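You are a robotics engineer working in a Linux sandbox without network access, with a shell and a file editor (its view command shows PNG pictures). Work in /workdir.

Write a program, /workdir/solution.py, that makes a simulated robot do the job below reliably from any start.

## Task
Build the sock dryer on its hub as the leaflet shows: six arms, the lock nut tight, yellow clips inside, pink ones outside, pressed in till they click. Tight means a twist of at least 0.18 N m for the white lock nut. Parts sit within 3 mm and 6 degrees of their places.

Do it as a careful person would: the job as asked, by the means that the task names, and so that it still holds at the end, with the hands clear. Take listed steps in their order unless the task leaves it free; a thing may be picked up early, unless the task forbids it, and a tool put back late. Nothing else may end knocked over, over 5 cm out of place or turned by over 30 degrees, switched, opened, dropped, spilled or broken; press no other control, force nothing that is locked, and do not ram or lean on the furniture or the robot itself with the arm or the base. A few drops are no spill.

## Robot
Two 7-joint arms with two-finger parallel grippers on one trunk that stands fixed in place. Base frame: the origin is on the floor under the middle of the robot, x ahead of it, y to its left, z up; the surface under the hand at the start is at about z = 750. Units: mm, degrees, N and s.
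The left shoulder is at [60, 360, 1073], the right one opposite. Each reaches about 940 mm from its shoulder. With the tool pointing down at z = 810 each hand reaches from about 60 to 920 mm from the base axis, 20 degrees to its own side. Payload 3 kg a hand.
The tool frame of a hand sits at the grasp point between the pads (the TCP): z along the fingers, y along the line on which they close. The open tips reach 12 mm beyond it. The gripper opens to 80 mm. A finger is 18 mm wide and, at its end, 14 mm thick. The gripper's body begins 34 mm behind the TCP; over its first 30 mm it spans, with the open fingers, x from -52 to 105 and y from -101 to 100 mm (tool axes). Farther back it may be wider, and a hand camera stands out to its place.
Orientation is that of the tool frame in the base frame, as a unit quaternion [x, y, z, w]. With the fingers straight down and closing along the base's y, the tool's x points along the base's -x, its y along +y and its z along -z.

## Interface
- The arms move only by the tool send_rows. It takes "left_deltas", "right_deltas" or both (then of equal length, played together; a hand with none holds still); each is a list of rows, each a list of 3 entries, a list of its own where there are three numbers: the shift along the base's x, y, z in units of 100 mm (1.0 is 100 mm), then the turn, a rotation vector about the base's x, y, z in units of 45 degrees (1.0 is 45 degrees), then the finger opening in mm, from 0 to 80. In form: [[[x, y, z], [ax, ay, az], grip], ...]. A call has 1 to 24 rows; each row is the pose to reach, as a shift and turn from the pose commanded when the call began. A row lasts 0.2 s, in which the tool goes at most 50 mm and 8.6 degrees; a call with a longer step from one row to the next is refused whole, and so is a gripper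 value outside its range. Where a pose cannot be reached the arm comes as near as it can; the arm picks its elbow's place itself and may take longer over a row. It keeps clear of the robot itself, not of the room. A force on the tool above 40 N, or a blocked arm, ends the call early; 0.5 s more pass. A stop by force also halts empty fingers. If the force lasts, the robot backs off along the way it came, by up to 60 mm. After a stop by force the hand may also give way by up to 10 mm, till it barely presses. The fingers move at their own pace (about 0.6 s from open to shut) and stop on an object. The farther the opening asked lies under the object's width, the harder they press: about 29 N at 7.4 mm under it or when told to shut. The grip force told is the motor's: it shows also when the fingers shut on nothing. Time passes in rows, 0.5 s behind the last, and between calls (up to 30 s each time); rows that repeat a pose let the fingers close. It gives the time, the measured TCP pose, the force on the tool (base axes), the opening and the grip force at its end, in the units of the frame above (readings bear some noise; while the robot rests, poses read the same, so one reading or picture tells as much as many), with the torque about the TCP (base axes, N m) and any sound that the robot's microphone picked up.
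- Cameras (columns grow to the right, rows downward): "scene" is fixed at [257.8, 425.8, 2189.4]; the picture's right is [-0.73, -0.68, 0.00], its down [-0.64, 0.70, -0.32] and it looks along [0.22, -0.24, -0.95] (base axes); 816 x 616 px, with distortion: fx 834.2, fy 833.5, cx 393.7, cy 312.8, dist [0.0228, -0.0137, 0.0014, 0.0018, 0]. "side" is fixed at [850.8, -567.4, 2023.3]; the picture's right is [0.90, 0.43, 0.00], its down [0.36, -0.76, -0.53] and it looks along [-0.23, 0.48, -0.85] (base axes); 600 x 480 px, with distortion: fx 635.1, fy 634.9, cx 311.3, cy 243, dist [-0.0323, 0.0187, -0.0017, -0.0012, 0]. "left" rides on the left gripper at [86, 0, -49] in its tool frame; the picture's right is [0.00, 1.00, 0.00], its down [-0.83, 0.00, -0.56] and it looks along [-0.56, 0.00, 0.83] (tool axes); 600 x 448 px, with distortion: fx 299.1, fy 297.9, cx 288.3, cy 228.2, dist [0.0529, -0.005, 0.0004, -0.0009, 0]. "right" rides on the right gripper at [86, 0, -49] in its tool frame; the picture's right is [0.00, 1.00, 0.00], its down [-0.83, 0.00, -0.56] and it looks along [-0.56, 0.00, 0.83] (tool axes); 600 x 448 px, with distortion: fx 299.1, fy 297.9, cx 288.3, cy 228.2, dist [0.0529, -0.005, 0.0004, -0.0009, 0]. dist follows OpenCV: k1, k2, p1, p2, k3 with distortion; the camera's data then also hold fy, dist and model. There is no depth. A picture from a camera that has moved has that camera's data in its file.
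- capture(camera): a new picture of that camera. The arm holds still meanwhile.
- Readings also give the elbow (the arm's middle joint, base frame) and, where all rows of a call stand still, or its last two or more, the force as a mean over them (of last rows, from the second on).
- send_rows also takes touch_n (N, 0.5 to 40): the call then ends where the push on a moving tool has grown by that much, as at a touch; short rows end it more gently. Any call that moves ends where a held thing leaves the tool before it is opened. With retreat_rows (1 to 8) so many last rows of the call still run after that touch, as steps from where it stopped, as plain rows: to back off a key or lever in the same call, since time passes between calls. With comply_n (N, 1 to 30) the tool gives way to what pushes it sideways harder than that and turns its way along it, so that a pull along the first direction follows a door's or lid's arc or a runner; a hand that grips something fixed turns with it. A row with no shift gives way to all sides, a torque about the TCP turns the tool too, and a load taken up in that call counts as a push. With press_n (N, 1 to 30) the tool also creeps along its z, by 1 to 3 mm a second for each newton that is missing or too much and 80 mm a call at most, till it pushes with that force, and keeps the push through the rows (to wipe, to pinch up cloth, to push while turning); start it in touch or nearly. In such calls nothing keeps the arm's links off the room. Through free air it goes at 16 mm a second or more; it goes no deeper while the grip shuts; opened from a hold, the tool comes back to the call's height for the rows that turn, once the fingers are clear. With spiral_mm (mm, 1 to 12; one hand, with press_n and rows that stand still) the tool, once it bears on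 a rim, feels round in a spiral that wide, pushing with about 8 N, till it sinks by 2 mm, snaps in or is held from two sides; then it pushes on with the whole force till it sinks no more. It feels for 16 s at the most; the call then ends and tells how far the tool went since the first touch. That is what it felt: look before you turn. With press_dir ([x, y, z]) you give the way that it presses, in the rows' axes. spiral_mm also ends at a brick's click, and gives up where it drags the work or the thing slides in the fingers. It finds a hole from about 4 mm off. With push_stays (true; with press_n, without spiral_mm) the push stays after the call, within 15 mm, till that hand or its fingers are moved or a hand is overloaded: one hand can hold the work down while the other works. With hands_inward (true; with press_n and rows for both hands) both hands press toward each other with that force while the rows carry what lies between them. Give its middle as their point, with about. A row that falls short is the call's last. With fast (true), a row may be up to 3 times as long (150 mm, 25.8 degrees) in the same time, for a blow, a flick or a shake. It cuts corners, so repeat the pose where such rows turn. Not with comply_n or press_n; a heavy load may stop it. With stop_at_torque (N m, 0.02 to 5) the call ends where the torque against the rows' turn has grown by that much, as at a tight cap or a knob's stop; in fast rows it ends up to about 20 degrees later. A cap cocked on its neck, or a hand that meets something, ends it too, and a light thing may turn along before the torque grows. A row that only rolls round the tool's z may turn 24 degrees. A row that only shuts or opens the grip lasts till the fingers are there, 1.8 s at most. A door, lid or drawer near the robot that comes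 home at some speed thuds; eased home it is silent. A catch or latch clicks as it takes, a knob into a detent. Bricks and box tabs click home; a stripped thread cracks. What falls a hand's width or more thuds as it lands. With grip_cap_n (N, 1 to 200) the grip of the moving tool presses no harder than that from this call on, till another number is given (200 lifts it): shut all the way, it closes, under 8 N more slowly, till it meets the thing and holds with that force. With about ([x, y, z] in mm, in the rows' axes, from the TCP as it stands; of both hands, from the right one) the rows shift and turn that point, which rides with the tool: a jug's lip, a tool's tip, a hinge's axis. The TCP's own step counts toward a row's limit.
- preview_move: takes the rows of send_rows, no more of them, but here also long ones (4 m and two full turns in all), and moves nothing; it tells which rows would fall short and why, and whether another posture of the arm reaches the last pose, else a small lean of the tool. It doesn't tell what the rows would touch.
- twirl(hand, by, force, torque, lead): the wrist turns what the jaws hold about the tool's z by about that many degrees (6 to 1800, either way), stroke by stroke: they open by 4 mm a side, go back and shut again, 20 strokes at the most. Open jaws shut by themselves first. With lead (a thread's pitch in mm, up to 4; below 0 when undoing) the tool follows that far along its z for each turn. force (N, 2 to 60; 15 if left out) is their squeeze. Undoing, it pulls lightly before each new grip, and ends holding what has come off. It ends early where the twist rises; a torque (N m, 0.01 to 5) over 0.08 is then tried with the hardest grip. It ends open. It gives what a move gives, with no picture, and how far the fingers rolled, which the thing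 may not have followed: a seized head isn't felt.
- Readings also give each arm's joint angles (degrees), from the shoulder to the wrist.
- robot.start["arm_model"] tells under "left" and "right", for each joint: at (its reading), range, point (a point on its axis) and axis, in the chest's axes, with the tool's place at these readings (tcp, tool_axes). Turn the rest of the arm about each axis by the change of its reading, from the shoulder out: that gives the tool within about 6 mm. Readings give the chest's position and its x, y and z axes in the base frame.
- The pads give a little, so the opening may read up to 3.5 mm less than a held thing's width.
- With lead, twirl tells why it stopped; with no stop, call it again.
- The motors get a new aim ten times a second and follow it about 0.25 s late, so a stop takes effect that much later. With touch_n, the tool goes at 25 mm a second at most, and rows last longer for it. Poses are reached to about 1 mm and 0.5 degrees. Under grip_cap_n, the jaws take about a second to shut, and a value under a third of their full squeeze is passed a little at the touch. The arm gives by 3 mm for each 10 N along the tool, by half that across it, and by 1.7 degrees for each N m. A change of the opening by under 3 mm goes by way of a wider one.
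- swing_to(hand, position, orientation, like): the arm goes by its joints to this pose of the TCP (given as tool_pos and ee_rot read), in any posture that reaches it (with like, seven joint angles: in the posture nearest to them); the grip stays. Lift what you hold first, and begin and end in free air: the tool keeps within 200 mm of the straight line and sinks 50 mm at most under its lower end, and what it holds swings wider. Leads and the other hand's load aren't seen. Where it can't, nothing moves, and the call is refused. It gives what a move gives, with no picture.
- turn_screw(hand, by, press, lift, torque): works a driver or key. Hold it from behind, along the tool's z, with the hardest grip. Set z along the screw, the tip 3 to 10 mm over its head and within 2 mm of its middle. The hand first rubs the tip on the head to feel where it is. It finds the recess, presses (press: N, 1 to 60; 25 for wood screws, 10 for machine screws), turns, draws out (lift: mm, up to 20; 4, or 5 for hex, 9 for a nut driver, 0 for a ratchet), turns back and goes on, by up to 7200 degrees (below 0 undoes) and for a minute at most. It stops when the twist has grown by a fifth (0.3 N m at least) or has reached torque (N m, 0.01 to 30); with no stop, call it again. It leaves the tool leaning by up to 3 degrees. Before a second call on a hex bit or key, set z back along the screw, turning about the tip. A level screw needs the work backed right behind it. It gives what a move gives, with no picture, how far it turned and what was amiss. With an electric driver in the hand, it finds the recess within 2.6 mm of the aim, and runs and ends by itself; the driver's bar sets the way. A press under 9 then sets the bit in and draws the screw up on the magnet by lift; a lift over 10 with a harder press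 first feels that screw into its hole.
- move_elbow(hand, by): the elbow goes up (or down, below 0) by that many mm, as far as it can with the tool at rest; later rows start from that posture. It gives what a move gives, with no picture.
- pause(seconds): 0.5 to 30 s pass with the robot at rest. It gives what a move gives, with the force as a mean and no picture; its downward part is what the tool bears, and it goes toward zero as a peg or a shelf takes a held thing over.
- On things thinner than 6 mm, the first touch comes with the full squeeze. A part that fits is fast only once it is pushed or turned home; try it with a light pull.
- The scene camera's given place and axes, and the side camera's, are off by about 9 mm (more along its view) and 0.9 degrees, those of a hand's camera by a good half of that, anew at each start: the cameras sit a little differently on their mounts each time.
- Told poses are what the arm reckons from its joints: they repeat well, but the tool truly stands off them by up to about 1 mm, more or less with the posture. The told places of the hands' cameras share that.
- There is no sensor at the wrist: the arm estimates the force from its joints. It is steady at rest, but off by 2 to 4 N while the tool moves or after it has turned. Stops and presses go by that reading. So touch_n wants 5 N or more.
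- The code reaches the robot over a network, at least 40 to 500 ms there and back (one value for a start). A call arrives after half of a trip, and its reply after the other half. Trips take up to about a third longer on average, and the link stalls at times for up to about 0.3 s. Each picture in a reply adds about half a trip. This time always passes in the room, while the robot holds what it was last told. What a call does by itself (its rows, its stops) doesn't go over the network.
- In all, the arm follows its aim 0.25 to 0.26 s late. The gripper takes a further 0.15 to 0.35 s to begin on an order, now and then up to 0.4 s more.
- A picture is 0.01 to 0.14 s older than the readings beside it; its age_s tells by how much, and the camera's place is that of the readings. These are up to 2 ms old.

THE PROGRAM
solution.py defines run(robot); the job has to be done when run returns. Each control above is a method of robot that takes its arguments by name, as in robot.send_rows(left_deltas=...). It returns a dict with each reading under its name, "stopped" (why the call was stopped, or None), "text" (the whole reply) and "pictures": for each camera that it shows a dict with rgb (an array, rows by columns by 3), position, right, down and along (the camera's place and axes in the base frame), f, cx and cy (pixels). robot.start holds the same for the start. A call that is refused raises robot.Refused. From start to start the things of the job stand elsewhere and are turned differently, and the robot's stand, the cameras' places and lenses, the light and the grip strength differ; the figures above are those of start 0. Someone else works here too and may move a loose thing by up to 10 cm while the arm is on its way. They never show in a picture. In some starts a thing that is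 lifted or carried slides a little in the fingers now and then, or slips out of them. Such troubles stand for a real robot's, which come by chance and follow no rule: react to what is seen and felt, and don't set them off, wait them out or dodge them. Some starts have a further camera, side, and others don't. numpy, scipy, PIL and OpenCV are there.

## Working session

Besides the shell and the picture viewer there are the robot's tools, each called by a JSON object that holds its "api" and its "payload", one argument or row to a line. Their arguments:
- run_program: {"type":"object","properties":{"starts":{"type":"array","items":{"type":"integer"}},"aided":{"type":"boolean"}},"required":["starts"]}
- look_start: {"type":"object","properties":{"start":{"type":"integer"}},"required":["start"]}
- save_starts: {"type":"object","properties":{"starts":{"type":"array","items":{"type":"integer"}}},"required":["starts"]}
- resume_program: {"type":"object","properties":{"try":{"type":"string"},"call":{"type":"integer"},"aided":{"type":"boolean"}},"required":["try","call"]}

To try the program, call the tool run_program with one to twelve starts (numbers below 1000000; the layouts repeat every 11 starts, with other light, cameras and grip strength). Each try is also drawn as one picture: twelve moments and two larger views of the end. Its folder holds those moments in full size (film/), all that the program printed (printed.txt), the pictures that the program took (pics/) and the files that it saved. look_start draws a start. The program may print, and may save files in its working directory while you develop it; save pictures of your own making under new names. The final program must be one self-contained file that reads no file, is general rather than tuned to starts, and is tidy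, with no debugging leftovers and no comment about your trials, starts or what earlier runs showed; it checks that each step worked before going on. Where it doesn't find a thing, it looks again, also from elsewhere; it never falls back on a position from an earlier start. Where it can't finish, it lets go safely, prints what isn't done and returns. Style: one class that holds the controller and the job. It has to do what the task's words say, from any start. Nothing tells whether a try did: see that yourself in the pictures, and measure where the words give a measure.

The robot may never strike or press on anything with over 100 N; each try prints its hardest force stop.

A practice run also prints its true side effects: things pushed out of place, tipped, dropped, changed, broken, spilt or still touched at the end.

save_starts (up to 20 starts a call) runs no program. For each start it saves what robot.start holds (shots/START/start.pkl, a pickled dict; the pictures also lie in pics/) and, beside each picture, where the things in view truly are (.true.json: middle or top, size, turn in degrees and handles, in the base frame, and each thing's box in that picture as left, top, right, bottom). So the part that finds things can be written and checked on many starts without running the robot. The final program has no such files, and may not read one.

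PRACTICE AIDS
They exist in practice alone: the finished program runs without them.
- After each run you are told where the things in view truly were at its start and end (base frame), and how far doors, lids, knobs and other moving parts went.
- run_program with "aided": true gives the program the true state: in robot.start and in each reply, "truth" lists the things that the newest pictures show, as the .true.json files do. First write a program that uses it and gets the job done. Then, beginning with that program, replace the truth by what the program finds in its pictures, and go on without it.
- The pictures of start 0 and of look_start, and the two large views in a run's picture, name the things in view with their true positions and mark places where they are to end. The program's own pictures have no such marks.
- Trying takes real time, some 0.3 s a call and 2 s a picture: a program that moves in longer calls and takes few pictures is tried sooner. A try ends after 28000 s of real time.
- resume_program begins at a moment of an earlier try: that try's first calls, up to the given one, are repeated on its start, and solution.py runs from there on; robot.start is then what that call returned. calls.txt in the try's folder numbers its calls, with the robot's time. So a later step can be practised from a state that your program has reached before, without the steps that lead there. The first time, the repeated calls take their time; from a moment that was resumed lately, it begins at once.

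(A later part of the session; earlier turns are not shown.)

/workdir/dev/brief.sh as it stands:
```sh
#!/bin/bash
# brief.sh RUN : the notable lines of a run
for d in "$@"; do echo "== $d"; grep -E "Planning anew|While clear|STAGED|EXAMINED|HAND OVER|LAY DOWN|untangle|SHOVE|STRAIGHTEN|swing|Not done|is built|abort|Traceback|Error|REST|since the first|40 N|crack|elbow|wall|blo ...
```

{"api": "run_program", "payload": {
  "starts": [55,56,58,59,60,61,62,63,64,65,66,67]
}}

```text
start 55: the program ran to its end; ended at 1237 s after 379 calls; force stops 0; side effects: none; picture: runs/019_start55/film.png
truly, at the start (base frame, mm): teal dryer arm middle [839.0, 180.0, 758.0], turned -88.0 degrees; teal dryer arm middle [680.0, 341.0, 758.0], turned -8.0 degrees; teal dryer arm middle [598.0, 502.0, 758.0], turned -49.0 degrees; teal dryer arm middle [816.0, 316.0, 758.0], turned -136.0 degrees; teal dryer arm middle [499.0, 417.0, 758.0], turned -69.0 degrees; teal dryer arm middle [828.0, 517.0, 758.0], turned 6.0 degrees; yellow swivel clip middle [546.0, -173.0, 788.0], turned -22.0 degrees; yellow swivel clip middle [540.0, -218.0, 788.0], turned -11.0 degrees; yellow swivel clip middle [535.0, -262.0, 788.0], turned 0.0 degrees; yellow swivel clip middle [592.0, -178.0, 788.0], turned -19.0 degrees; yellow swivel clip middle [586.0, -223.0, 788.0], turned -8.0 degrees; yellow swivel clip middle [581.0, -268.0, 788.0], turned 3.0 degrees; pink swivel clip middle [733.0, -62.0, 788.0], turned -21.0 degrees; pink swivel clip middle [729.0, -106.0, 788.0], turned -10.0 degrees; pink swivel clip middle [724.0, -151.0, 788.0], turned 1.0 degrees; pink swivel clip middle [779.0, -66.0, 788.0], turned -18.0 degrees
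truly, at the end (base frame, mm): teal dryer arm middle [669.0, 184.0, 836.0], turned 91.0 degrees; teal dryer arm middle [742.0, 58.0, 836.0], turned -30.0 degrees; teal dryer arm middle [670.0, 16.0, 836.0], turned -90.0 degrees; teal dryer arm middle [597.0, 142.0, 836.0], turned 150.0 degrees; teal dryer arm middle [597.0, 58.0, 836.0], turned -150.0 degrees; teal dryer arm middle [742.0, 142.0, 836.0], turned 30.0 degrees; yellow swivel clip middle [596.0, 143.0, 867.0], turned -31.0 degrees; yellow swivel clip middle [743.0, 142.0, 867.0], turned 30.0 degrees; yellow swivel clip middle [597.0, 58.0, 867.0], turned 30.0 degrees; yellow swivel clip middle [743.0, 58.0, 867.0], turned -30.0 degrees; yellow swivel clip middle [669.0, 185.0, 867.0], turned 91.0 degrees; yellow swivel clip middle [670.0, 15.0, 867.0], turned 91.0 degrees; pink swivel clip middle [552.0, 169.0, 867.0], turned -30.0 degrees; pink swivel clip middle [669.0, 237.0, 867.0], turned 91.0 degrees; pink swivel clip middle [788.0, 169.0, 867.0], turned 31.0 degrees; pink swivel clip middle [788.0, 32.0, 867.0], turned -29.0 degrees
dev abort at 20 mounted
wall 2092 cpu 264

start 56: the program ran to its end; ended at 766 s after 250 calls; force stops 0; side effects: none; picture: runs/019_start56/film.png
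truly, at the start (base frame, mm): teal dryer arm middle [369.0, 258.0, 758.0], turned -160.0 degrees; teal dryer arm middle [422.0, 348.0, 758.0], turned 20.0 degrees; teal dryer arm middle [411.0, 448.0, 758.0], turned 150.0 degrees; teal dryer arm middle [515.0, 320.0, 758.0], turned 92.0 degrees; teal dryer arm middle [655.0, 272.0, 758.0], turned 9.0 degrees; teal dryer arm middle [643.0, 393.0, 758.0], turned 43.0 degrees; yellow swivel clip middle [373.0, -143.0, 788.0], turned 2.0 degrees; yellow swivel clip middle [387.0, -186.0, 788.0], turned 13.0 degrees; yellow swivel clip middle [400.0, -229.0, 788.0], turned 24.0 degrees; yellow swivel clip middle [417.0, -129.0, 788.0], turned 5.0 degrees; yellow swivel clip middle [431.0, -172.0, 788.0], turned 16.0 degrees; yellow swivel clip middle [444.0, -215.0, 788.0], turned 27.0 degrees; pink swivel clip middle [549.0, -216.0, 788.0], turned -3.0 degrees; pink swivel clip middle [558.0, -260.0, 788.0], turned 8.0 degrees; pink swivel clip middle [567.0, -304.0, 788.0], turned 19.0 degrees; pink swivel clip middle [594.0, -207.0, 788.0], turned 0.0 degrees
truly, at the end (base frame, mm): teal dryer arm middle [447.0, 8.0, 836.0], turned -150.0 degrees; teal dryer arm middle [593.0, 8.0, 836.0], turned -29.0 degrees; teal dryer arm middle [447.0, 93.0, 836.0], turned 150.0 degrees; teal dryer arm middle [520.0, 134.0, 836.0], turned 90.0 degrees; teal dryer arm middle [520.0, -34.0, 836.0], turned -89.0 degrees; teal dryer arm middle [592.0, 93.0, 836.0], turned 31.0 degrees; yellow swivel clip middle [594.0, 8.0, 867.0], turned -29.0 degrees; yellow swivel clip middle [446.0, 8.0, 867.0], turned 30.0 degrees; yellow swivel clip middle [520.0, 135.0, 867.0], turned 90.0 degrees; yellow swivel clip middle [446.0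, 93.0, 867.0], turned -30.0 degrees; yellow swivel clip middle [593.0, 93.0, 867.0], turned 31.0 degrees; yellow swivel clip middle [520.0, -34.0, 867.0], turned 91.0 degrees; pink swivel clip middle [401.0, -19.0, 867.0], turned 30.0 degrees; pink swivel clip middle [519.0, 187.0, 867.0], turned 90.0 degrees; pink swivel clip middle [639.0, -17.0, 867.0], turned 151.0 degrees; pink swivel clip middle [638.0, 120.0, 867.0], turned 31.0 degrees
The sock dryer is built.
wall 1463 cpu 59

start 58: the program ran to its end; ended at 811 s after 278 calls; force stops 0; side effects: none; picture: runs/019_start58/film.png
truly, at the start (base frame, mm): teal dryer arm middle [706.0, 92.0, 758.0], turned -147.0 degrees; teal dryer arm middle [556.0, 161.0, 758.0], turned -176.0 degrees; teal dryer arm middle [552.0, 248.0, 758.0], turned -167.0 degrees; teal dryer arm middle [767.0, 188.0, 758.0], turned -168.0 degrees; teal dryer arm middle [601.0, 328.0, 758.0], turned -175.0 degrees; teal dryer arm middle [785.0, 308.0, 758.0], turned -34.0 degrees; yellow swivel clip middle [508.0, -249.0, 788.0], turned -14.0 degrees; yellow swivel clip middle [508.0, -294.0, 788.0], turned -3.0 degrees; yellow swivel clip middle [509.0, -339.0, 788.0], turned 8.0 degrees; yellow swivel clip middle [554.0, -248.0, 788.0], turned -11.0 degrees; yellow swivel clip middle [554.0, -293.0, 788.0], turned 0.0 degrees; yellow swivel clip middle [555.0, -338.0, 788.0], turned 11.0 degrees; pink swivel clip middle [654.0, -381.0, 788.0], turned -2.0 degrees; pink swivel clip middle [664.0, -425.0, 788.0], turned 9.0 degrees; pink swivel clip middle [674.0, -469.0, 788.0], turned 20.0 degrees; pink swivel clip middle [699.0, -371.0, 788.0], turned 1.0 degrees
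truly, at the end (base frame, mm): teal dryer arm middle [670.0, -184.0, 836.0], turned -90.0 degrees; teal dryer arm middle [742.0, -143.0, 836.0], turned -31.0 degrees; teal dryer arm middle [597.0, -57.0, 836.0], turned 150.0 degrees; teal dryer arm middle [597.0, -141.0, 836.0], turned -150.0 degrees; teal dryer arm middle [671.0, -15.0, 836.0], turned 90.0 degrees; teal dryer arm middle [743.0, -58.0, 836.0], turned 30.0 degrees; yellow swivel clip middle [743.0, -143.0, 867.0], turned -31.0 degrees; yellow swivel clip middle [744.0, -57.0, 867.0], turned 30.0 degrees; yellow swivel clip middle [671.0, -15.0, 867.0], turned 90.0 degrees; yellow swivel clip middle [597.0, -57.0, 867.0], turned -31.0 degrees; yellow swivel clip middle [670.0, -184.0, 867.0], turned 90.0 degrees; yellow swivel clip middle [596.0, -141.0, 867.0], turned 30.0 degrees; pink swivel clip middle [552.0, -30.0, 867.0], turned -31.0 degrees; pink swivel clip middle [671.0, 37.0, 867.0], turned 90.0 degrees; pink swivel clip middle [787.0, -170.0, 867.0], turned 149.0 degrees; pink swivel clip middle [789.0, -31.0, 867.0], turned 30.0 degrees
The sock dryer is built.
wall 1494 cpu 65

start 59: the program ran to its end; ended at 819 s after 281 calls; force stops 0; side effects: none; picture: runs/019_start59/film.png
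truly, at the start (base frame, mm): teal dryer arm middle [521.0, 190.0, 758.0], turned 88.0 degrees; teal dryer arm middle [698.0, 386.0, 758.0], turned -163.0 degrees; teal dryer arm middle [541.0, 327.0, 758.0], turned -43.0 degrees; teal dryer arm middle [718.0, 236.0, 758.0], turned 37.0 degrees; teal dryer arm middle [540.0, 437.0, 758.0], turned 13.0 degrees; teal dryer arm middle [833.0, 381.0, 758.0], turned 106.0 degrees; yellow swivel clip middle [542.0, -185.0, 788.0], turned 0.0 degrees; yellow swivel clip middle [554.0, -228.0, 788.0], turned 11.0 degrees; yellow swivel clip middle [565.0, -272.0, 788.0], turned 22.0 degrees; yellow swivel clip middle [587.0, -173.0, 788.0], turned 3.0 degrees; yellow swivel clip middle [598.0, -217.0, 788.0], turned 14.0 degrees; yellow swivel clip middle [610.0, -260.0, 788.0], turned 25.0 degrees; pink swivel clip middle [670.0, -155.0, 788.0], turned -11.0 degrees; pink swivel clip middle [673.0, -200.0, 788.0], turned 0.0 degrees; pink swivel clip middle [676.0, -245.0, 788.0], turned 11.0 degrees; pink swivel clip middle [716.0, -152.0, 788.0], turned -8.0 degrees
truly, at the end (base frame, mm): teal dryer arm middle [598.0, 93.0, 836.0], turned 150.0 degrees; teal dryer arm middle [598.0, 9.0, 836.0], turned -151.0 degrees; teal dryer arm middle [671.0, -33.0, 836.0], turned -89.0 degrees; teal dryer arm middle [670.0, 135.0, 836.0], turned 90.0 degrees; teal dryer arm middle [744.0, 9.0, 836.0], turned -29.0 degrees; teal dryer arm middle [743.0, 93.0, 836.0], turned 30.0 degrees; yellow swivel clip middle [744.0, 8.0, 867.0], turned -30.0 degrees; yellow swivel clip middle [597.0, 9.0, 867.0], turned 30.0 degrees; yellow swivel clip middle [670.0, 136.0, 867.0], turned 91.0 degrees; yellow swivel clip middle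 [744.0, 93.0, 867.0], turned 31.0 degrees; yellow swivel clip middle [598.0, 93.0, 867.0], turned -30.0 degrees; yellow swivel clip middle [671.0, -34.0, 867.0], turned 91.0 degrees; pink swivel clip middle [670.0, 188.0, 867.0], turned -90.0 degrees; pink swivel clip middle [789.0, 120.0, 867.0], turned -150.0 degrees; pink swivel clip middle [552.0, -17.0, 867.0], turned 29.0 degrees; pink swivel clip middle [790.0, -17.0, 867.0], turned -29.0 degrees
The sock dryer is built.
wall 1499 cpu 75

start 60: the program ran to its end; ended at 850 s after 297 calls; force stops 0; side effects: none; picture: runs/019_start60/film.png
truly, at the start (base frame, mm): teal dryer arm middle [552.0, 142.0, 758.0], turned -78.0 degrees; teal dryer arm middle [586.0, 303.0, 758.0], turned -8.0 degrees; teal dryer arm middle [547.0, 252.0, 758.0], turned 5.0 degrees; teal dryer arm middle [472.0, 150.0, 758.0], turned -107.0 degrees; teal dryer arm middle [747.0, 119.0, 758.0], turned 150.0 degrees; teal dryer arm middle [779.0, 239.0, 758.0], turned 94.0 degrees; yellow swivel clip middle [469.0, -286.0, 788.0], turned -5.0 degrees; yellow swivel clip middle [477.0, -331.0, 788.0], turned 6.0 degrees; yellow swivel clip middle [485.0, -375.0, 788.0], turned 17.0 degrees; yellow swivel clip middle [515.0, -278.0, 788.0], turned -2.0 degrees; yellow swivel clip middle [522.0, -323.0, 788.0], turned 9.0 degrees; yellow swivel clip middle [530.0, -367.0, 788.0], turned 20.0 degrees; pink swivel clip middle [608.0, -315.0, 788.0], turned 7.0 degrees; pink swivel clip middle [625.0, -356.0, 788.0], turned 18.0 degrees; pink swivel clip middle [642.0, -398.0, 788.0], turned 29.0 degrees; pink swivel clip middle [650.0, -297.0, 788.0], turned 10.0 degrees
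truly, at the end (base frame, mm): teal dryer arm middle [620.0, -184.0, 836.0], turned -90.0 degrees; teal dryer arm middle [693.0, -142.0, 836.0], turned -30.0 degrees; teal dryer arm middle [694.0, -58.0, 836.0], turned 29.0 degrees; teal dryer arm middle [548.0, -142.0, 836.0], turned -150.0 degrees; teal dryer arm middle [547.0, -57.0, 836.0], turned 150.0 degrees; teal dryer arm middle [620.0, -15.0, 836.0], turned 90.0 degrees; yellow swivel clip middle [694.0, -143.0, 867.0], turned -30.0 degrees; yellow swivel clip middle [695.0, -58.0, 867.0], turned 29.0 degrees; yellow swivel clip middle [620.0, -15.0, 867.0], turned 91.0 degrees; yellow swivel clip middle [547.0, -57.0, 867.0], turned -30.0 degrees; yellow swivel clip middle [547.0, -142.0, 867.0], turned 30.0 degrees; yellow swivel clip middle [620.0, -185.0, 867.0], turned 90.0 degrees; pink swivel clip middle [740.0, -33.0, 867.0], turned 29.0 degrees; pink swivel clip middle [502.0, -169.0, 867.0], turned 31.0 degrees; pink swivel clip middle [739.0, -169.0, 867.0], turned 150.0 degrees; pink swivel clip middle [502.0, -31.0, 867.0], turned -30.0 degrees
The sock dryer is built.
wall 1552 cpu 74

start 61: the program ran to its end; ended at 763 s after 266 calls; force stops 0; side effects: none; picture: runs/019_start61/film.png
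truly, at the start (base frame, mm): teal dryer arm middle [583.0, 310.0, 758.0], turned -20.0 degrees; teal dryer arm middle [425.0, 388.0, 758.0], turned 175.0 degrees; teal dryer arm middle [722.0, 124.0, 758.0], turned 36.0 degrees; teal dryer arm middle [483.0, 153.0, 758.0], turned -67.0 degrees; teal dryer arm middle [728.0, 239.0, 758.0], turned 25.0 degrees; teal dryer arm middle [392.0, 152.0, 758.0], turned 111.0 degrees; yellow swivel clip middle [416.0, -311.0, 788.0], turned -26.0 degrees; yellow swivel clip middle [408.0, -355.0, 788.0], turned -15.0 degrees; yellow swivel clip middle [399.0, -399.0, 788.0], turned -4.0 degrees; yellow swivel clip middle [461.0, -320.0, 788.0], turned -23.0 degrees; yellow swivel clip middle [453.0, -364.0, 788.0], turned -12.0 degrees; yellow swivel clip middle [444.0, -408.0, 788.0], turned -1.0 degrees; pink swivel clip middle [638.0, -314.0, 788.0], turned 0.0 degrees; pink swivel clip middle [650.0, -357.0, 788.0], turned 11.0 degrees; pink swivel clip middle [662.0, -401.0, 788.0], turned 22.0 degrees; pink swivel clip middle [683.0, -302.0, 788.0], turned 3.0 degrees
truly, at the end (base frame, mm): teal dryer arm middle [571.0, -133.0, 836.0], turned -90.0 degrees; teal dryer arm middle [497.0, -8.0, 836.0], turned 151.0 degrees; teal dryer arm middle [643.0, -7.0, 836.0], turned 31.0 degrees; teal dryer arm middle [498.0, -92.0, 836.0], turned -150.0 degrees; teal dryer arm middle [643.0, -91.0, 836.0], turned -29.0 degrees; teal dryer arm middle [569.0, 35.0, 836.0], turned 91.0 degrees; yellow swivel clip middle [644.0, -91.0, 867.0], turned -29.0 degrees; yellow swivel clip middle [497.0, -92.0, 867.0], turned 30.0 degrees; yellow swivel clip middle [571.0, -134.0, 867.0], turned 90.0 degrees; yellow swivel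 clip middle [497.0, -8.0, 867.0], turned -30.0 degrees; yellow swivel clip middle [643.0, -6.0, 867.0], turned 31.0 degrees; yellow swivel clip middle [569.0, 36.0, 867.0], turned 91.0 degrees; pink swivel clip middle [451.0, 18.0, 867.0], turned -30.0 degrees; pink swivel clip middle [688.0, 21.0, 867.0], turned 31.0 degrees; pink swivel clip middle [689.0, -117.0, 867.0], turned 151.0 degrees; pink swivel clip middle [452.0, -118.0, 867.0], turned 30.0 degrees
The sock dryer is built.
wall 1459 cpu 69

start 62: the program ran to its end; ended at 961 s after 366 calls; force stops 0; side effects: none; picture: runs/019_start62/film.png
truly, at the start (base frame, mm): teal dryer arm middle [226.0, 202.0, 758.0], turned 129.0 degrees; teal dryer arm middle [371.0, 269.0, 758.0], turned -73.0 degrees; teal dryer arm middle [326.0, 410.0, 758.0], turned 45.0 degrees; teal dryer arm middle [576.0, 295.0, 758.0], turned 9.0 degrees; teal dryer arm middle [580.0, 147.0, 758.0], turned -85.0 degrees; teal dryer arm middle [569.0, 375.0, 758.0], turned 7.0 degrees; yellow swivel clip middle [291.0, -218.0, 788.0], turned -5.0 degrees; yellow swivel clip middle [299.0, -262.0, 788.0], turned 6.0 degrees; yellow swivel clip middle [306.0, -306.0, 788.0], turned 17.0 degrees; yellow swivel clip middle [337.0, -210.0, 788.0], turned -2.0 degrees; yellow swivel clip middle [344.0, -254.0, 788.0], turned 9.0 degrees; yellow swivel clip middle [352.0, -299.0, 788.0], turned 20.0 degrees; pink swivel clip middle [461.0, -166.0, 788.0], turned -22.0 degrees; pink swivel clip middle [456.0, -211.0, 788.0], turned -11.0 degrees; pink swivel clip middle [450.0, -255.0, 788.0], turned 0.0 degrees; pink swivel clip middle [507.0, -171.0, 788.0], turned -19.0 degrees
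truly, at the end (base frame, mm): teal dryer arm middle [346.0, 92.0, 836.0], turned 151.0 degrees; teal dryer arm middle [348.0, 8.0, 836.0], turned -150.0 degrees; teal dryer arm middle [493.0, 9.0, 836.0], turned -30.0 degrees; teal dryer arm middle [493.0, 93.0, 836.0], turned 30.0 degrees; teal dryer arm middle [419.0, 135.0, 836.0], turned 91.0 degrees; teal dryer arm middle [421.0, -34.0, 836.0], turned -90.0 degrees; yellow swivel clip middle [494.0, 8.0, 867.0], turned -27.0 degrees; yellow swivel clip middle [346.0, 92.0, 867.0], turned -27.0 degrees; yellow swivel clip middle [421.0, -35.0, 867.0], turned 92.0 degrees; yellow swivel clip middle [347.0, 8.0, 867.0], turned 31.0 degrees; yellow swivel clip middle [494.0, 94.0, 867.0], turned 31.0 degrees; yellow swivel clip middle [419.0, 136.0, 867.0], turned 91.0 degrees; pink swivel clip middle [539.0, -17.0, 867.0], turned -29.0 degrees; pink swivel clip middle [539.0, 120.0, 867.0], turned 31.0 degrees; pink swivel clip middle [300.0, 117.0, 867.0], turned 152.0 degrees; pink swivel clip middle [419.0, 188.0, 867.0], turned -89.0 degrees
The sock dryer is built.
wall 1771 cpu 103

start 63: the program ran to its end; ended at 918 s after 318 calls; force stops 0; side effects: none; picture: runs/019_start63/film.png
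truly, at the start (base frame, mm): teal dryer arm middle [517.0, 188.0, 758.0], turned -95.0 degrees; teal dryer arm middle [594.0, 60.0, 758.0], turned -99.0 degrees; teal dryer arm middle [537.0, -84.0, 758.0], turned -99.0 degrees; teal dryer arm middle [697.0, 117.0, 758.0], turned -52.0 degrees; teal dryer arm middle [688.0, 286.0, 758.0], turned 22.0 degrees; teal dryer arm middle [812.0, 208.0, 758.0], turned 96.0 degrees; yellow swivel clip middle [557.0, -357.0, 788.0], turned 20.0 degrees; yellow swivel clip middle [582.0, -394.0, 788.0], turned 31.0 degrees; yellow swivel clip middle [608.0, -431.0, 788.0], turned 42.0 degrees; yellow swivel clip middle [595.0, -331.0, 788.0], turned 23.0 degrees; yellow swivel clip middle [620.0, -368.0, 788.0], turned 34.0 degrees; yellow swivel clip middle [646.0, -405.0, 788.0], turned 45.0 degrees; pink swivel clip middle [762.0, -308.0, 788.0], turned 0.0 degrees; pink swivel clip middle [774.0, -352.0, 788.0], turned 11.0 degrees; pink swivel clip middle [785.0, -395.0, 788.0], turned 22.0 degrees; pink swivel clip middle [807.0, -297.0, 788.0], turned 3.0 degrees
truly, at the end (base frame, mm): teal dryer arm middle [721.0, -184.0, 836.0], turned -90.0 degrees; teal dryer arm middle [793.0, -142.0, 836.0], turned -30.0 degrees; teal dryer arm middle [793.0, -57.0, 836.0], turned 30.0 degrees; teal dryer arm middle [647.0, -143.0, 836.0], turned -150.0 degrees; teal dryer arm middle [647.0, -58.0, 836.0], turned 150.0 degrees; teal dryer arm middle [719.0, -15.0, 836.0], turned 91.0 degrees; yellow swivel clip middle [647.0, -143.0, 867.0], turned 31.0 degrees; yellow swivel clip middle [721.0, -184.0, 867.0], turned 91.0 degrees; yellow swivel clip middle [647.0, -58.0, 867.0], turned 151.0 degrees; yellow swivel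 clip middle [794.0, -142.0, 867.0], turned -30.0 degrees; yellow swivel clip middle [794.0, -57.0, 867.0], turned 31.0 degrees; yellow swivel clip middle [719.0, -15.0, 867.0], turned 91.0 degrees; pink swivel clip middle [601.0, -32.0, 867.0], turned -29.0 degrees; pink swivel clip middle [839.0, -168.0, 867.0], turned 150.0 degrees; pink swivel clip middle [719.0, 37.0, 867.0], turned 90.0 degrees; pink swivel clip middle [602.0, -170.0, 867.0], turned 31.0 degrees
The sock dryer is built.
wall 1669 cpu 90

start 64: the program ran to its end; ended at 929 s after 299 calls; force stops 0; side effects: none; picture: runs/019_start64/film.png
truly, at the start (base frame, mm): teal dryer arm middle [588.0, 174.0, 758.0], turned -105.0 degrees; teal dryer arm middle [439.0, -106.0, 758.0], turned -106.0 degrees; teal dryer arm middle [478.0, 201.0, 758.0], turned -126.0 degrees; teal dryer arm middle [819.0, 361.0, 758.0], turned -121.0 degrees; teal dryer arm middle [764.0, 155.0, 758.0], turned -86.0 degrees; teal dryer arm middle [567.0, 345.0, 758.0], turned 158.0 degrees; yellow swivel clip middle [474.0, -228.0, 788.0], turned -10.0 degrees; yellow swivel clip middle [478.0, -273.0, 788.0], turned 1.0 degrees; yellow swivel clip middle [482.0, -317.0, 788.0], turned 12.0 degrees; yellow swivel clip middle [520.0, -224.0, 788.0], turned -7.0 degrees; yellow swivel clip middle [524.0, -268.0, 788.0], turned 4.0 degrees; yellow swivel clip middle [528.0, -313.0, 788.0], turned 15.0 degrees; pink swivel clip middle [674.0, -300.0, 788.0], turned 5.0 degrees; pink swivel clip middle [689.0, -343.0, 788.0], turned 16.0 degrees; pink swivel clip middle [705.0, -385.0, 788.0], turned 27.0 degrees; pink swivel clip middle [717.0, -285.0, 788.0], turned 8.0 degrees
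truly, at the end (base frame, mm): teal dryer arm middle [693.0, -91.0, 836.0], turned -30.0 degrees; teal dryer arm middle [692.0, -7.0, 836.0], turned 31.0 degrees; teal dryer arm middle [547.0, -92.0, 836.0], turned -150.0 degrees; teal dryer arm middle [546.0, -9.0, 836.0], turned 151.0 degrees; teal dryer arm middle [621.0, -134.0, 836.0], turned -89.0 degrees; teal dryer arm middle [619.0, 35.0, 836.0], turned 90.0 degrees; yellow swivel clip middle [694.0, -92.0, 867.0], turned -29.0 degrees; yellow swivel clip middle [693.0, -7.0, 867.0], turned 31.0 degrees; yellow swivel clip middle [619.0, 36.0, 867.0], turned 91.0 degrees; yellow swivel clip middle [546.0, -8.0, 867.0], turned -30.0 degrees; yellow swivel clip middle [547.0, -93.0, 867.0], turned 31.0 degrees; yellow swivel clip middle [621.0, -135.0, 867.0], turned 91.0 degrees; pink swivel clip middle [502.0, -119.0, 867.0], turned 31.0 degrees; pink swivel clip middle [738.0, 20.0, 867.0], turned -149.0 degrees; pink swivel clip middle [621.0, -187.0, 867.0], turned 91.0 degrees; pink swivel clip middle [500.0, 17.0, 867.0], turned -29.0 degrees
The sock dryer is built.
wall 1650 cpu 97

start 65: the program ran to its end; ended at 927 s after 285 calls; force stops 0; side effects: none; picture: runs/019_start65/film.png
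truly, at the start (base frame, mm): teal dryer arm middle [618.0, 187.0, 758.0], turned -177.0 degrees; teal dryer arm middle [907.0, 218.0, 758.0], turned 12.0 degrees; teal dryer arm middle [558.0, 292.0, 758.0], turned -54.0 degrees; teal dryer arm middle [776.0, 160.0, 758.0], turned -176.0 degrees; teal dryer arm middle [703.0, 245.0, 758.0], turned -3.0 degrees; teal dryer arm middle [774.0, 337.0, 758.0], turned 60.0 degrees; yellow swivel clip middle [536.0, -197.0, 788.0], turned -20.0 degrees; yellow swivel clip middle [532.0, -242.0, 788.0], turned -9.0 degrees; yellow swivel clip middle [528.0, -287.0, 788.0], turned 2.0 degrees; yellow swivel clip middle [582.0, -201.0, 788.0], turned -17.0 degrees; yellow swivel clip middle [578.0, -246.0, 788.0], turned -6.0 degrees; yellow swivel clip middle [574.0, -291.0, 788.0], turned 5.0 degrees; pink swivel clip middle [793.0, -293.0, 788.0], turned -28.0 degrees; pink swivel clip middle [782.0, -336.0, 788.0], turned -17.0 degrees; pink swivel clip middle [772.0, -380.0, 788.0], turned -6.0 degrees; pink swivel clip middle [838.0, -303.0, 788.0], turned -25.0 degrees
truly, at the end (base frame, mm): teal dryer arm middle [744.0, -91.0, 836.0], turned -29.0 degrees; teal dryer arm middle [670.0, 34.0, 836.0], turned 91.0 degrees; teal dryer arm middle [597.0, -91.0, 836.0], turned -151.0 degrees; teal dryer arm middle [598.0, -8.0, 836.0], turned 151.0 degrees; teal dryer arm middle [670.0, -134.0, 836.0], turned -90.0 degrees; teal dryer arm middle [743.0, -7.0, 836.0], turned 30.0 degrees; yellow swivel clip middle [670.0, 35.0, 867.0], turned 90.0 degrees; yellow swivel clip middle [744.0, -92.0, 867.0], turned -29.0 degrees; yellow swivel clip middle [670.0, -135.0, 867.0], turned 90.0 degrees; yellow swivel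 clip middle [597.0, -8.0, 867.0], turned -29.0 degrees; yellow swivel clip middle [744.0, -7.0, 867.0], turned 29.0 degrees; yellow swivel clip middle [596.0, -92.0, 867.0], turned 29.0 degrees; pink swivel clip middle [790.0, -117.0, 867.0], turned -30.0 degrees; pink swivel clip middle [669.0, 87.0, 867.0], turned 91.0 degrees; pink swivel clip middle [551.0, -117.0, 867.0], turned 30.0 degrees; pink swivel clip middle [789.0, 19.0, 867.0], turned 30.0 degrees
The sock dryer is built.
wall 1565 cpu 93

start 66: the program ran to its end; ended at 853 s after 292 calls; force stops 0; side effects: none; picture: runs/019_start66/film.png
truly, at the start (base frame, mm): teal dryer arm middle [839.0, 180.0, 758.0], turned -88.0 degrees; teal dryer arm middle [680.0, 341.0, 758.0], turned -8.0 degrees; teal dryer arm middle [598.0, 502.0, 758.0], turned -49.0 degrees; teal dryer arm middle [816.0, 316.0, 758.0], turned -136.0 degrees; teal dryer arm middle [499.0, 417.0, 758.0], turned -69.0 degrees; teal dryer arm middle [828.0, 517.0, 758.0], turned 6.0 degrees; yellow swivel clip middle [546.0, -173.0, 788.0], turned -22.0 degrees; yellow swivel clip middle [540.0, -218.0, 788.0], turned -11.0 degrees; yellow swivel clip middle [535.0, -262.0, 788.0], turned 0.0 degrees; yellow swivel clip middle [592.0, -178.0, 788.0], turned -19.0 degrees; yellow swivel clip middle [586.0, -223.0, 788.0], turned -8.0 degrees; yellow swivel clip middle [581.0, -268.0, 788.0], turned 3.0 degrees; pink swivel clip middle [733.0, -62.0, 788.0], turned -21.0 degrees; pink swivel clip middle [729.0, -106.0, 788.0], turned -10.0 degrees; pink swivel clip middle [724.0, -151.0, 788.0], turned 1.0 degrees; pink swivel clip middle [779.0, -66.0, 788.0], turned -18.0 degrees
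truly, at the end (base frame, mm): teal dryer arm middle [670.0, 184.0, 836.0], turned 90.0 degrees; teal dryer arm middle [743.0, 58.0, 836.0], turned -29.0 degrees; teal dryer arm middle [671.0, 16.0, 836.0], turned -89.0 degrees; teal dryer arm middle [598.0, 142.0, 836.0], turned 150.0 degrees; teal dryer arm middle [597.0, 57.0, 836.0], turned -149.0 degrees; teal dryer arm middle [742.0, 143.0, 836.0], turned 31.0 degrees; yellow swivel clip middle [744.0, 58.0, 867.0], turned -30.0 degrees; yellow swivel clip middle [743.0, 143.0, 867.0], turned 31.0 degrees; yellow swivel clip middle [596.0, 56.0, 867.0], turned 31.0 degrees; yellow swivel clip middle [597.0, 142.0, 867.0], turned -31.0 degrees; yellow swivel clip middle [670.0, 184.0, 867.0], turned 89.0 degrees; yellow swivel clip middle [671.0, 15.0, 867.0], turned 91.0 degrees; pink swivel clip middle [672.0, -37.0, 867.0], turned -90.0 degrees; pink swivel clip middle [670.0, 236.0, 867.0], turned -91.0 degrees; pink swivel clip middle [787.0, 170.0, 867.0], turned 31.0 degrees; pink swivel clip middle [552.0, 169.0, 867.0], turned -31.0 degrees
The sock dryer is built.
wall 1552 cpu 75

start 67: the program ran to its end; ended at 811 s after 253 calls; force stops 0; side effects: none; picture: runs/019_start67/film.png
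truly, at the start (base frame, mm): teal dryer arm middle [369.0, 258.0, 758.0], turned -160.0 degrees; teal dryer arm middle [422.0, 348.0, 758.0], turned 20.0 degrees; teal dryer arm middle [411.0, 448.0, 758.0], turned 150.0 degrees; teal dryer arm middle [515.0, 320.0, 758.0], turned 92.0 degrees; teal dryer arm middle [655.0, 272.0, 758.0], turned 9.0 degrees; teal dryer arm middle [643.0, 393.0, 758.0], turned 43.0 degrees; yellow swivel clip middle [373.0, -143.0, 788.0], turned 2.0 degrees; yellow swivel clip middle [387.0, -186.0, 788.0], turned 13.0 degrees; yellow swivel clip middle [400.0, -229.0, 788.0], turned 24.0 degrees; yellow swivel clip middle [417.0, -129.0, 788.0], turned 5.0 degrees; yellow swivel clip middle [431.0, -172.0, 788.0], turned 16.0 degrees; yellow swivel clip middle [444.0, -215.0, 788.0], turned 27.0 degrees; pink swivel clip middle [549.0, -216.0, 788.0], turned -3.0 degrees; pink swivel clip middle [558.0, -260.0, 788.0], turned 8.0 degrees; pink swivel clip middle [567.0, -304.0, 788.0], turned 19.0 degrees; pink swivel clip middle [594.0, -207.0, 788.0], turned 0.0 degrees
truly, at the end (base frame, mm): teal dryer arm middle [447.0, 8.0, 836.0], turned -150.0 degrees; teal dryer arm middle [593.0, 9.0, 836.0], turned -29.0 degrees; teal dryer arm middle [447.0, 92.0, 836.0], turned 150.0 degrees; teal dryer arm middle [520.0, 135.0, 836.0], turned 91.0 degrees; teal dryer arm middle [520.0, -34.0, 836.0], turned -90.0 degrees; teal dryer arm middle [593.0, 92.0, 836.0], turned 30.0 degrees; yellow swivel clip middle [446.0, 93.0, 867.0], turned -29.0 degrees; yellow swivel clip middle [594.0, 92.0, 867.0], turned 30.0 degrees; yellow swivel clip middle [520.0, 136.0, 867.0], turned 91.0 degrees; yellow swivel clip middle [594.0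, 8.0, 867.0], turned -29.0 degrees; yellow swivel clip middle [447.0, 8.0, 867.0], turned 30.0 degrees; yellow swivel clip middle [520.0, -34.0, 867.0], turned 90.0 degrees; pink swivel clip middle [402.0, -19.0, 867.0], turned 31.0 degrees; pink swivel clip middle [401.0, 119.0, 867.0], turned 150.0 degrees; pink swivel clip middle [639.0, -17.0, 867.0], turned 151.0 degrees; pink swivel clip middle [639.0, 118.0, 867.0], turned 29.0 degrees
The sock dryer is built.
wall 1510 cpu 60
```

```bash
cd /workdir; dev/brief.sh runs/019_start55 | grep -v elbow | cut -c1-220; echo; tail -50 runs/019_start55/log.txt | cut -c1-200
```

```text
== runs/019_start55
[98 259s]   to REST [610.  -5.] cost 177
[122 326s]   to REST [550.  99.] cost 131
[148 553s] STRAIGHTEN [742. 144.] [ 0.58 -1.23  0.   -0.   -0.   -1.67]
[156 576s] STRAIGHTEN [743. 142.] [ 0.6  -1.4   0.    0.   -0.   -1.56]
    [209] send_rows: stopped in row 13 (right hand): the held thing left the tool | heard: thud
Planning anew: the yellow clip slipped out of the right hand.
[218 734s] EXAMINED yellow clip [583. -96. 762.] [579.02 -72.34 756.57  90.28  12.58  12.98] score 0.72 0.72
[222 763s] LAY DOWN yellow clip [502. 406. 797.] -229.92
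[235 798s] EXAMINED yellow clip [498. 422. 762.] [492.3  442.45 756.38  90.03  12.76  12.22] score 0.73 0.73
[239 817s] HAND OVER yellow clip to right site (0, 0, 38) [1. 0. 0.] lean 0 cost 43 171 [-0.26 -0.63 -0.73] [-0.26  0.63 -0.73]
[259 873s] untangle left [-101.4  -63.   134.6   69.4   44.6   65.2   21.7]
Planning anew: the pink clip sits in the fingers otherwise than planned.
Planning anew: the pink clip slipped out of the left hand.
[329 1047s] EXAMINED pink clip [673. -91. 793.] [ 707.98  -88.49  768.33  139.74   -0.85 -105.51] score 0.61 0.61
[329 1047s] SHOVE pink clip left [ 708.  -88.  768.  140.   -1. -106.] -> [692. -81. 768. 104.  58. -75.] [ 666.  -67.  771.   41.   15. -100.] 81 12
[343 1122s] EXAMINED pink clip [ 682. -118.  762.] [ 704.12 -127.07  767.78 -133.09   21.53  101.04] score 0.7 0.7
[348 1149s] HAND OVER pink clip to left site (0, 0, 43) [1. 0. 0.] lean 34 cost 99 265 [-0.1   0.89 -0.44] [-0.1  -0.89 -0.44]
    [369] send_rows: stopped in row 11 (right hand): the held thing left the tool | heard: thud
Planning anew: the pink clip slipped out of the right hand.
[379 1236s] EXAMINED pink clip [ 708. -106.  762.] [ 723.7  -110.76  786.91  162.39   -3.8   -76.76] score 0.74 0.74
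Planning anew: no further pink clip can be reached.
dev abort at 20 mounted
wall 2092 cpu 264

[303 980s] elbow right [[-25.0, -59.0, 0.0, 142.0, 0.0, 97.0, -25.0], [21.0, -67.0, -22.0, 140.0, -21.0, 104.0, 7.0]] [ 27.09 220.94  41.05]
[307 991s]   hover [-0.15  0.06 -0.07 -0.14  0.    0.31] d 141.44 known True
[308 996s]   grip 11.9 30.5 [-0.2 -0.8  2.3] [ 0.61  0.3  -0.21 -0.09  0.24  0.07]
[309 997s]   to seat [789. 167.] cost 46
[311 1002s]   load [-1.02  0.17  0.43 -0.01  0.1  -0.03] score 0.85 merit 0.85 0.85
[311 1002s]   seen arm [-0.77  0.95 -0.    1.22] score 0.85 view 0.28 col 0.9
    [312] send_rows:  | heard: snap
[312 1006s]   insert [-0.22 -0.11  0.13] F [-0.9  3.2  4.3] snap
[315 1010s]   seen pink clip [  -0.25   -0.23    0.   -179.89] score 0.89 view 1.0 col 0.95
[315 1010s] PICK pink clip left [ 729. -107.  766.   -0.   -0.  170.] site (0, 0, 38) [0. 1. 0.] lean 12 twist 0 cost 22
[318 1018s]   hover [ 0.26 -0.11 -0.06 -0.27 -0.   -1.26] d 136.36 known True
[319 1022s]   grip 11.9 30.9 [-1.7  1.3 -3. ] [-0.25  0.48  0.2  -0.11  0.15  0.03]
Planning anew: the pink clip slipped out of the left hand.
[322 1027s] look [ 724. -106.  750.] [0, 0, 0, 1]
[322 1027s]    found pink clip [673. -91. 766.   0.   0.   3.] d 304
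[329 1047s] EXAMINED pink clip [673. -91. 793.] [ 707.98  -88.49  768.33  139.74   -0.85 -105.51] score 0.61 0.61
[329 1047s] SHOVE pink clip left [ 708.  -88.  768.  140.   -1. -106.] -> [692. -81. 768. 104.  58. -75.] [ 666.  -67.  771.   41.   15. -100.] 81 12
[332 1088s]    again pink clip [ 708.  -89.  768.  140.   -2. -106.] score 0.46 view 0.88 col 0.94 d 144 moved [0.44 0.77]
[332 1088s]   hover [ 0. -0.  0.  0.  0. -0.] d 0 known True
[336 1101s] look [ 680. -104.  750.] [0, 0, 0, 1]
[343 1122s] EXAMINED pink clip [ 682. -118.  762.] [ 704.12 -127.07  767.78 -133.09   21.53  101.04] score 0.7 0.7
[343 1122s] PICK pink clip right [ 704. -127.  768. -133.   22.  101.] site (0, 0, 30) [0. 1. 0.] lean 30 twist 20 cost 103
[346 1143s]   hover [-0.05  0.21 -0.02 -0.05 -0.    0.08] d 135.05 known True
[347 1148s]   grip 11.6 30.8 [0.2 1.6 3.1] [-0.36  0.06  0.14 -0.34 -0.04  0.09]
[348 1149s] HAND OVER pink clip to left site (0, 0, 43) [1. 0. 0.] lean 34 cost 99 265 [-0.1   0.89 -0.44] [-0.1  -0.89 -0.44]
[350 1156s]   load [-1.21  0.06  0.79  0.13  0.   -0.12] score 0.8 merit 0.8 0.8
[354 1170s]   grip 12.2 31.1 [-3.3 -0.7  4.7] [-0.32 -1.53  0.54 -0.17 -0.03  0.04]
[356 1174s]   to seat [670. 236.] cost 266
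[359 1184s]   load [-0.75 -0.01  1.61 -1.2   0.16 -0.6 ] score 0.6 merit 0.35 0.57
[359 1184s]   seen arm [ 0.06  1.89 -0.    1.1 ] score 0.84 view 0.52 col 0.93
    [360] send_rows:  | heard: snap
[360 1189s]   insert [-0.48  0.44 -0.87] F [ 0.7 -4.5  7.3] snap
[363 1192s]   seen pink clip [ 0.37  0.14  0.   -0.17] score 0.73 view 1.0 col 0.91
[363 1192s] PICK pink clip right [ 774. -112.  766.    0.   -0.   -7.] site (0, 0, 38) [0. 1. 0.] lean 0 twist 0 cost 20
[366 1201s]   hover [-1.08  0.25 -0.   -0.   -0.   -1.02] d 138.74 known True
[367 1206s]   grip 11.9 31.0 [1.7 0.9 0.1] [-0.35  0.08  0.4   0.11 -0.12 -0.19]
[368 1208s]   to seat [670. -37.] cost 23
    [369] send_rows: stopped in row 11 (right hand): the held thing left the tool | heard: thud
Planning anew: the pink clip slipped out of the right hand.
[371 1213s] look [755. -97. 750.] [0, 0, 0, 1]
[379 1236s] EXAMINED pink clip [ 708. -106.  762.] [ 723.7  -110.76  786.91  162.39   -3.8   -76.76] score 0.74 0.74
Planning anew: no further pink clip can be reached.
Planning anew: no further pink clip can be reached.
Planning anew: no further pink clip can be reached.
Planning anew: no further pink clip can be reached.
Planning anew: no further pink clip can be reached.
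Planning anew: no further pink clip can be reached.
Planning anew: no further pink clip can be reached.
dev abort at 20 mounted
wall 2092 cpu 264
```

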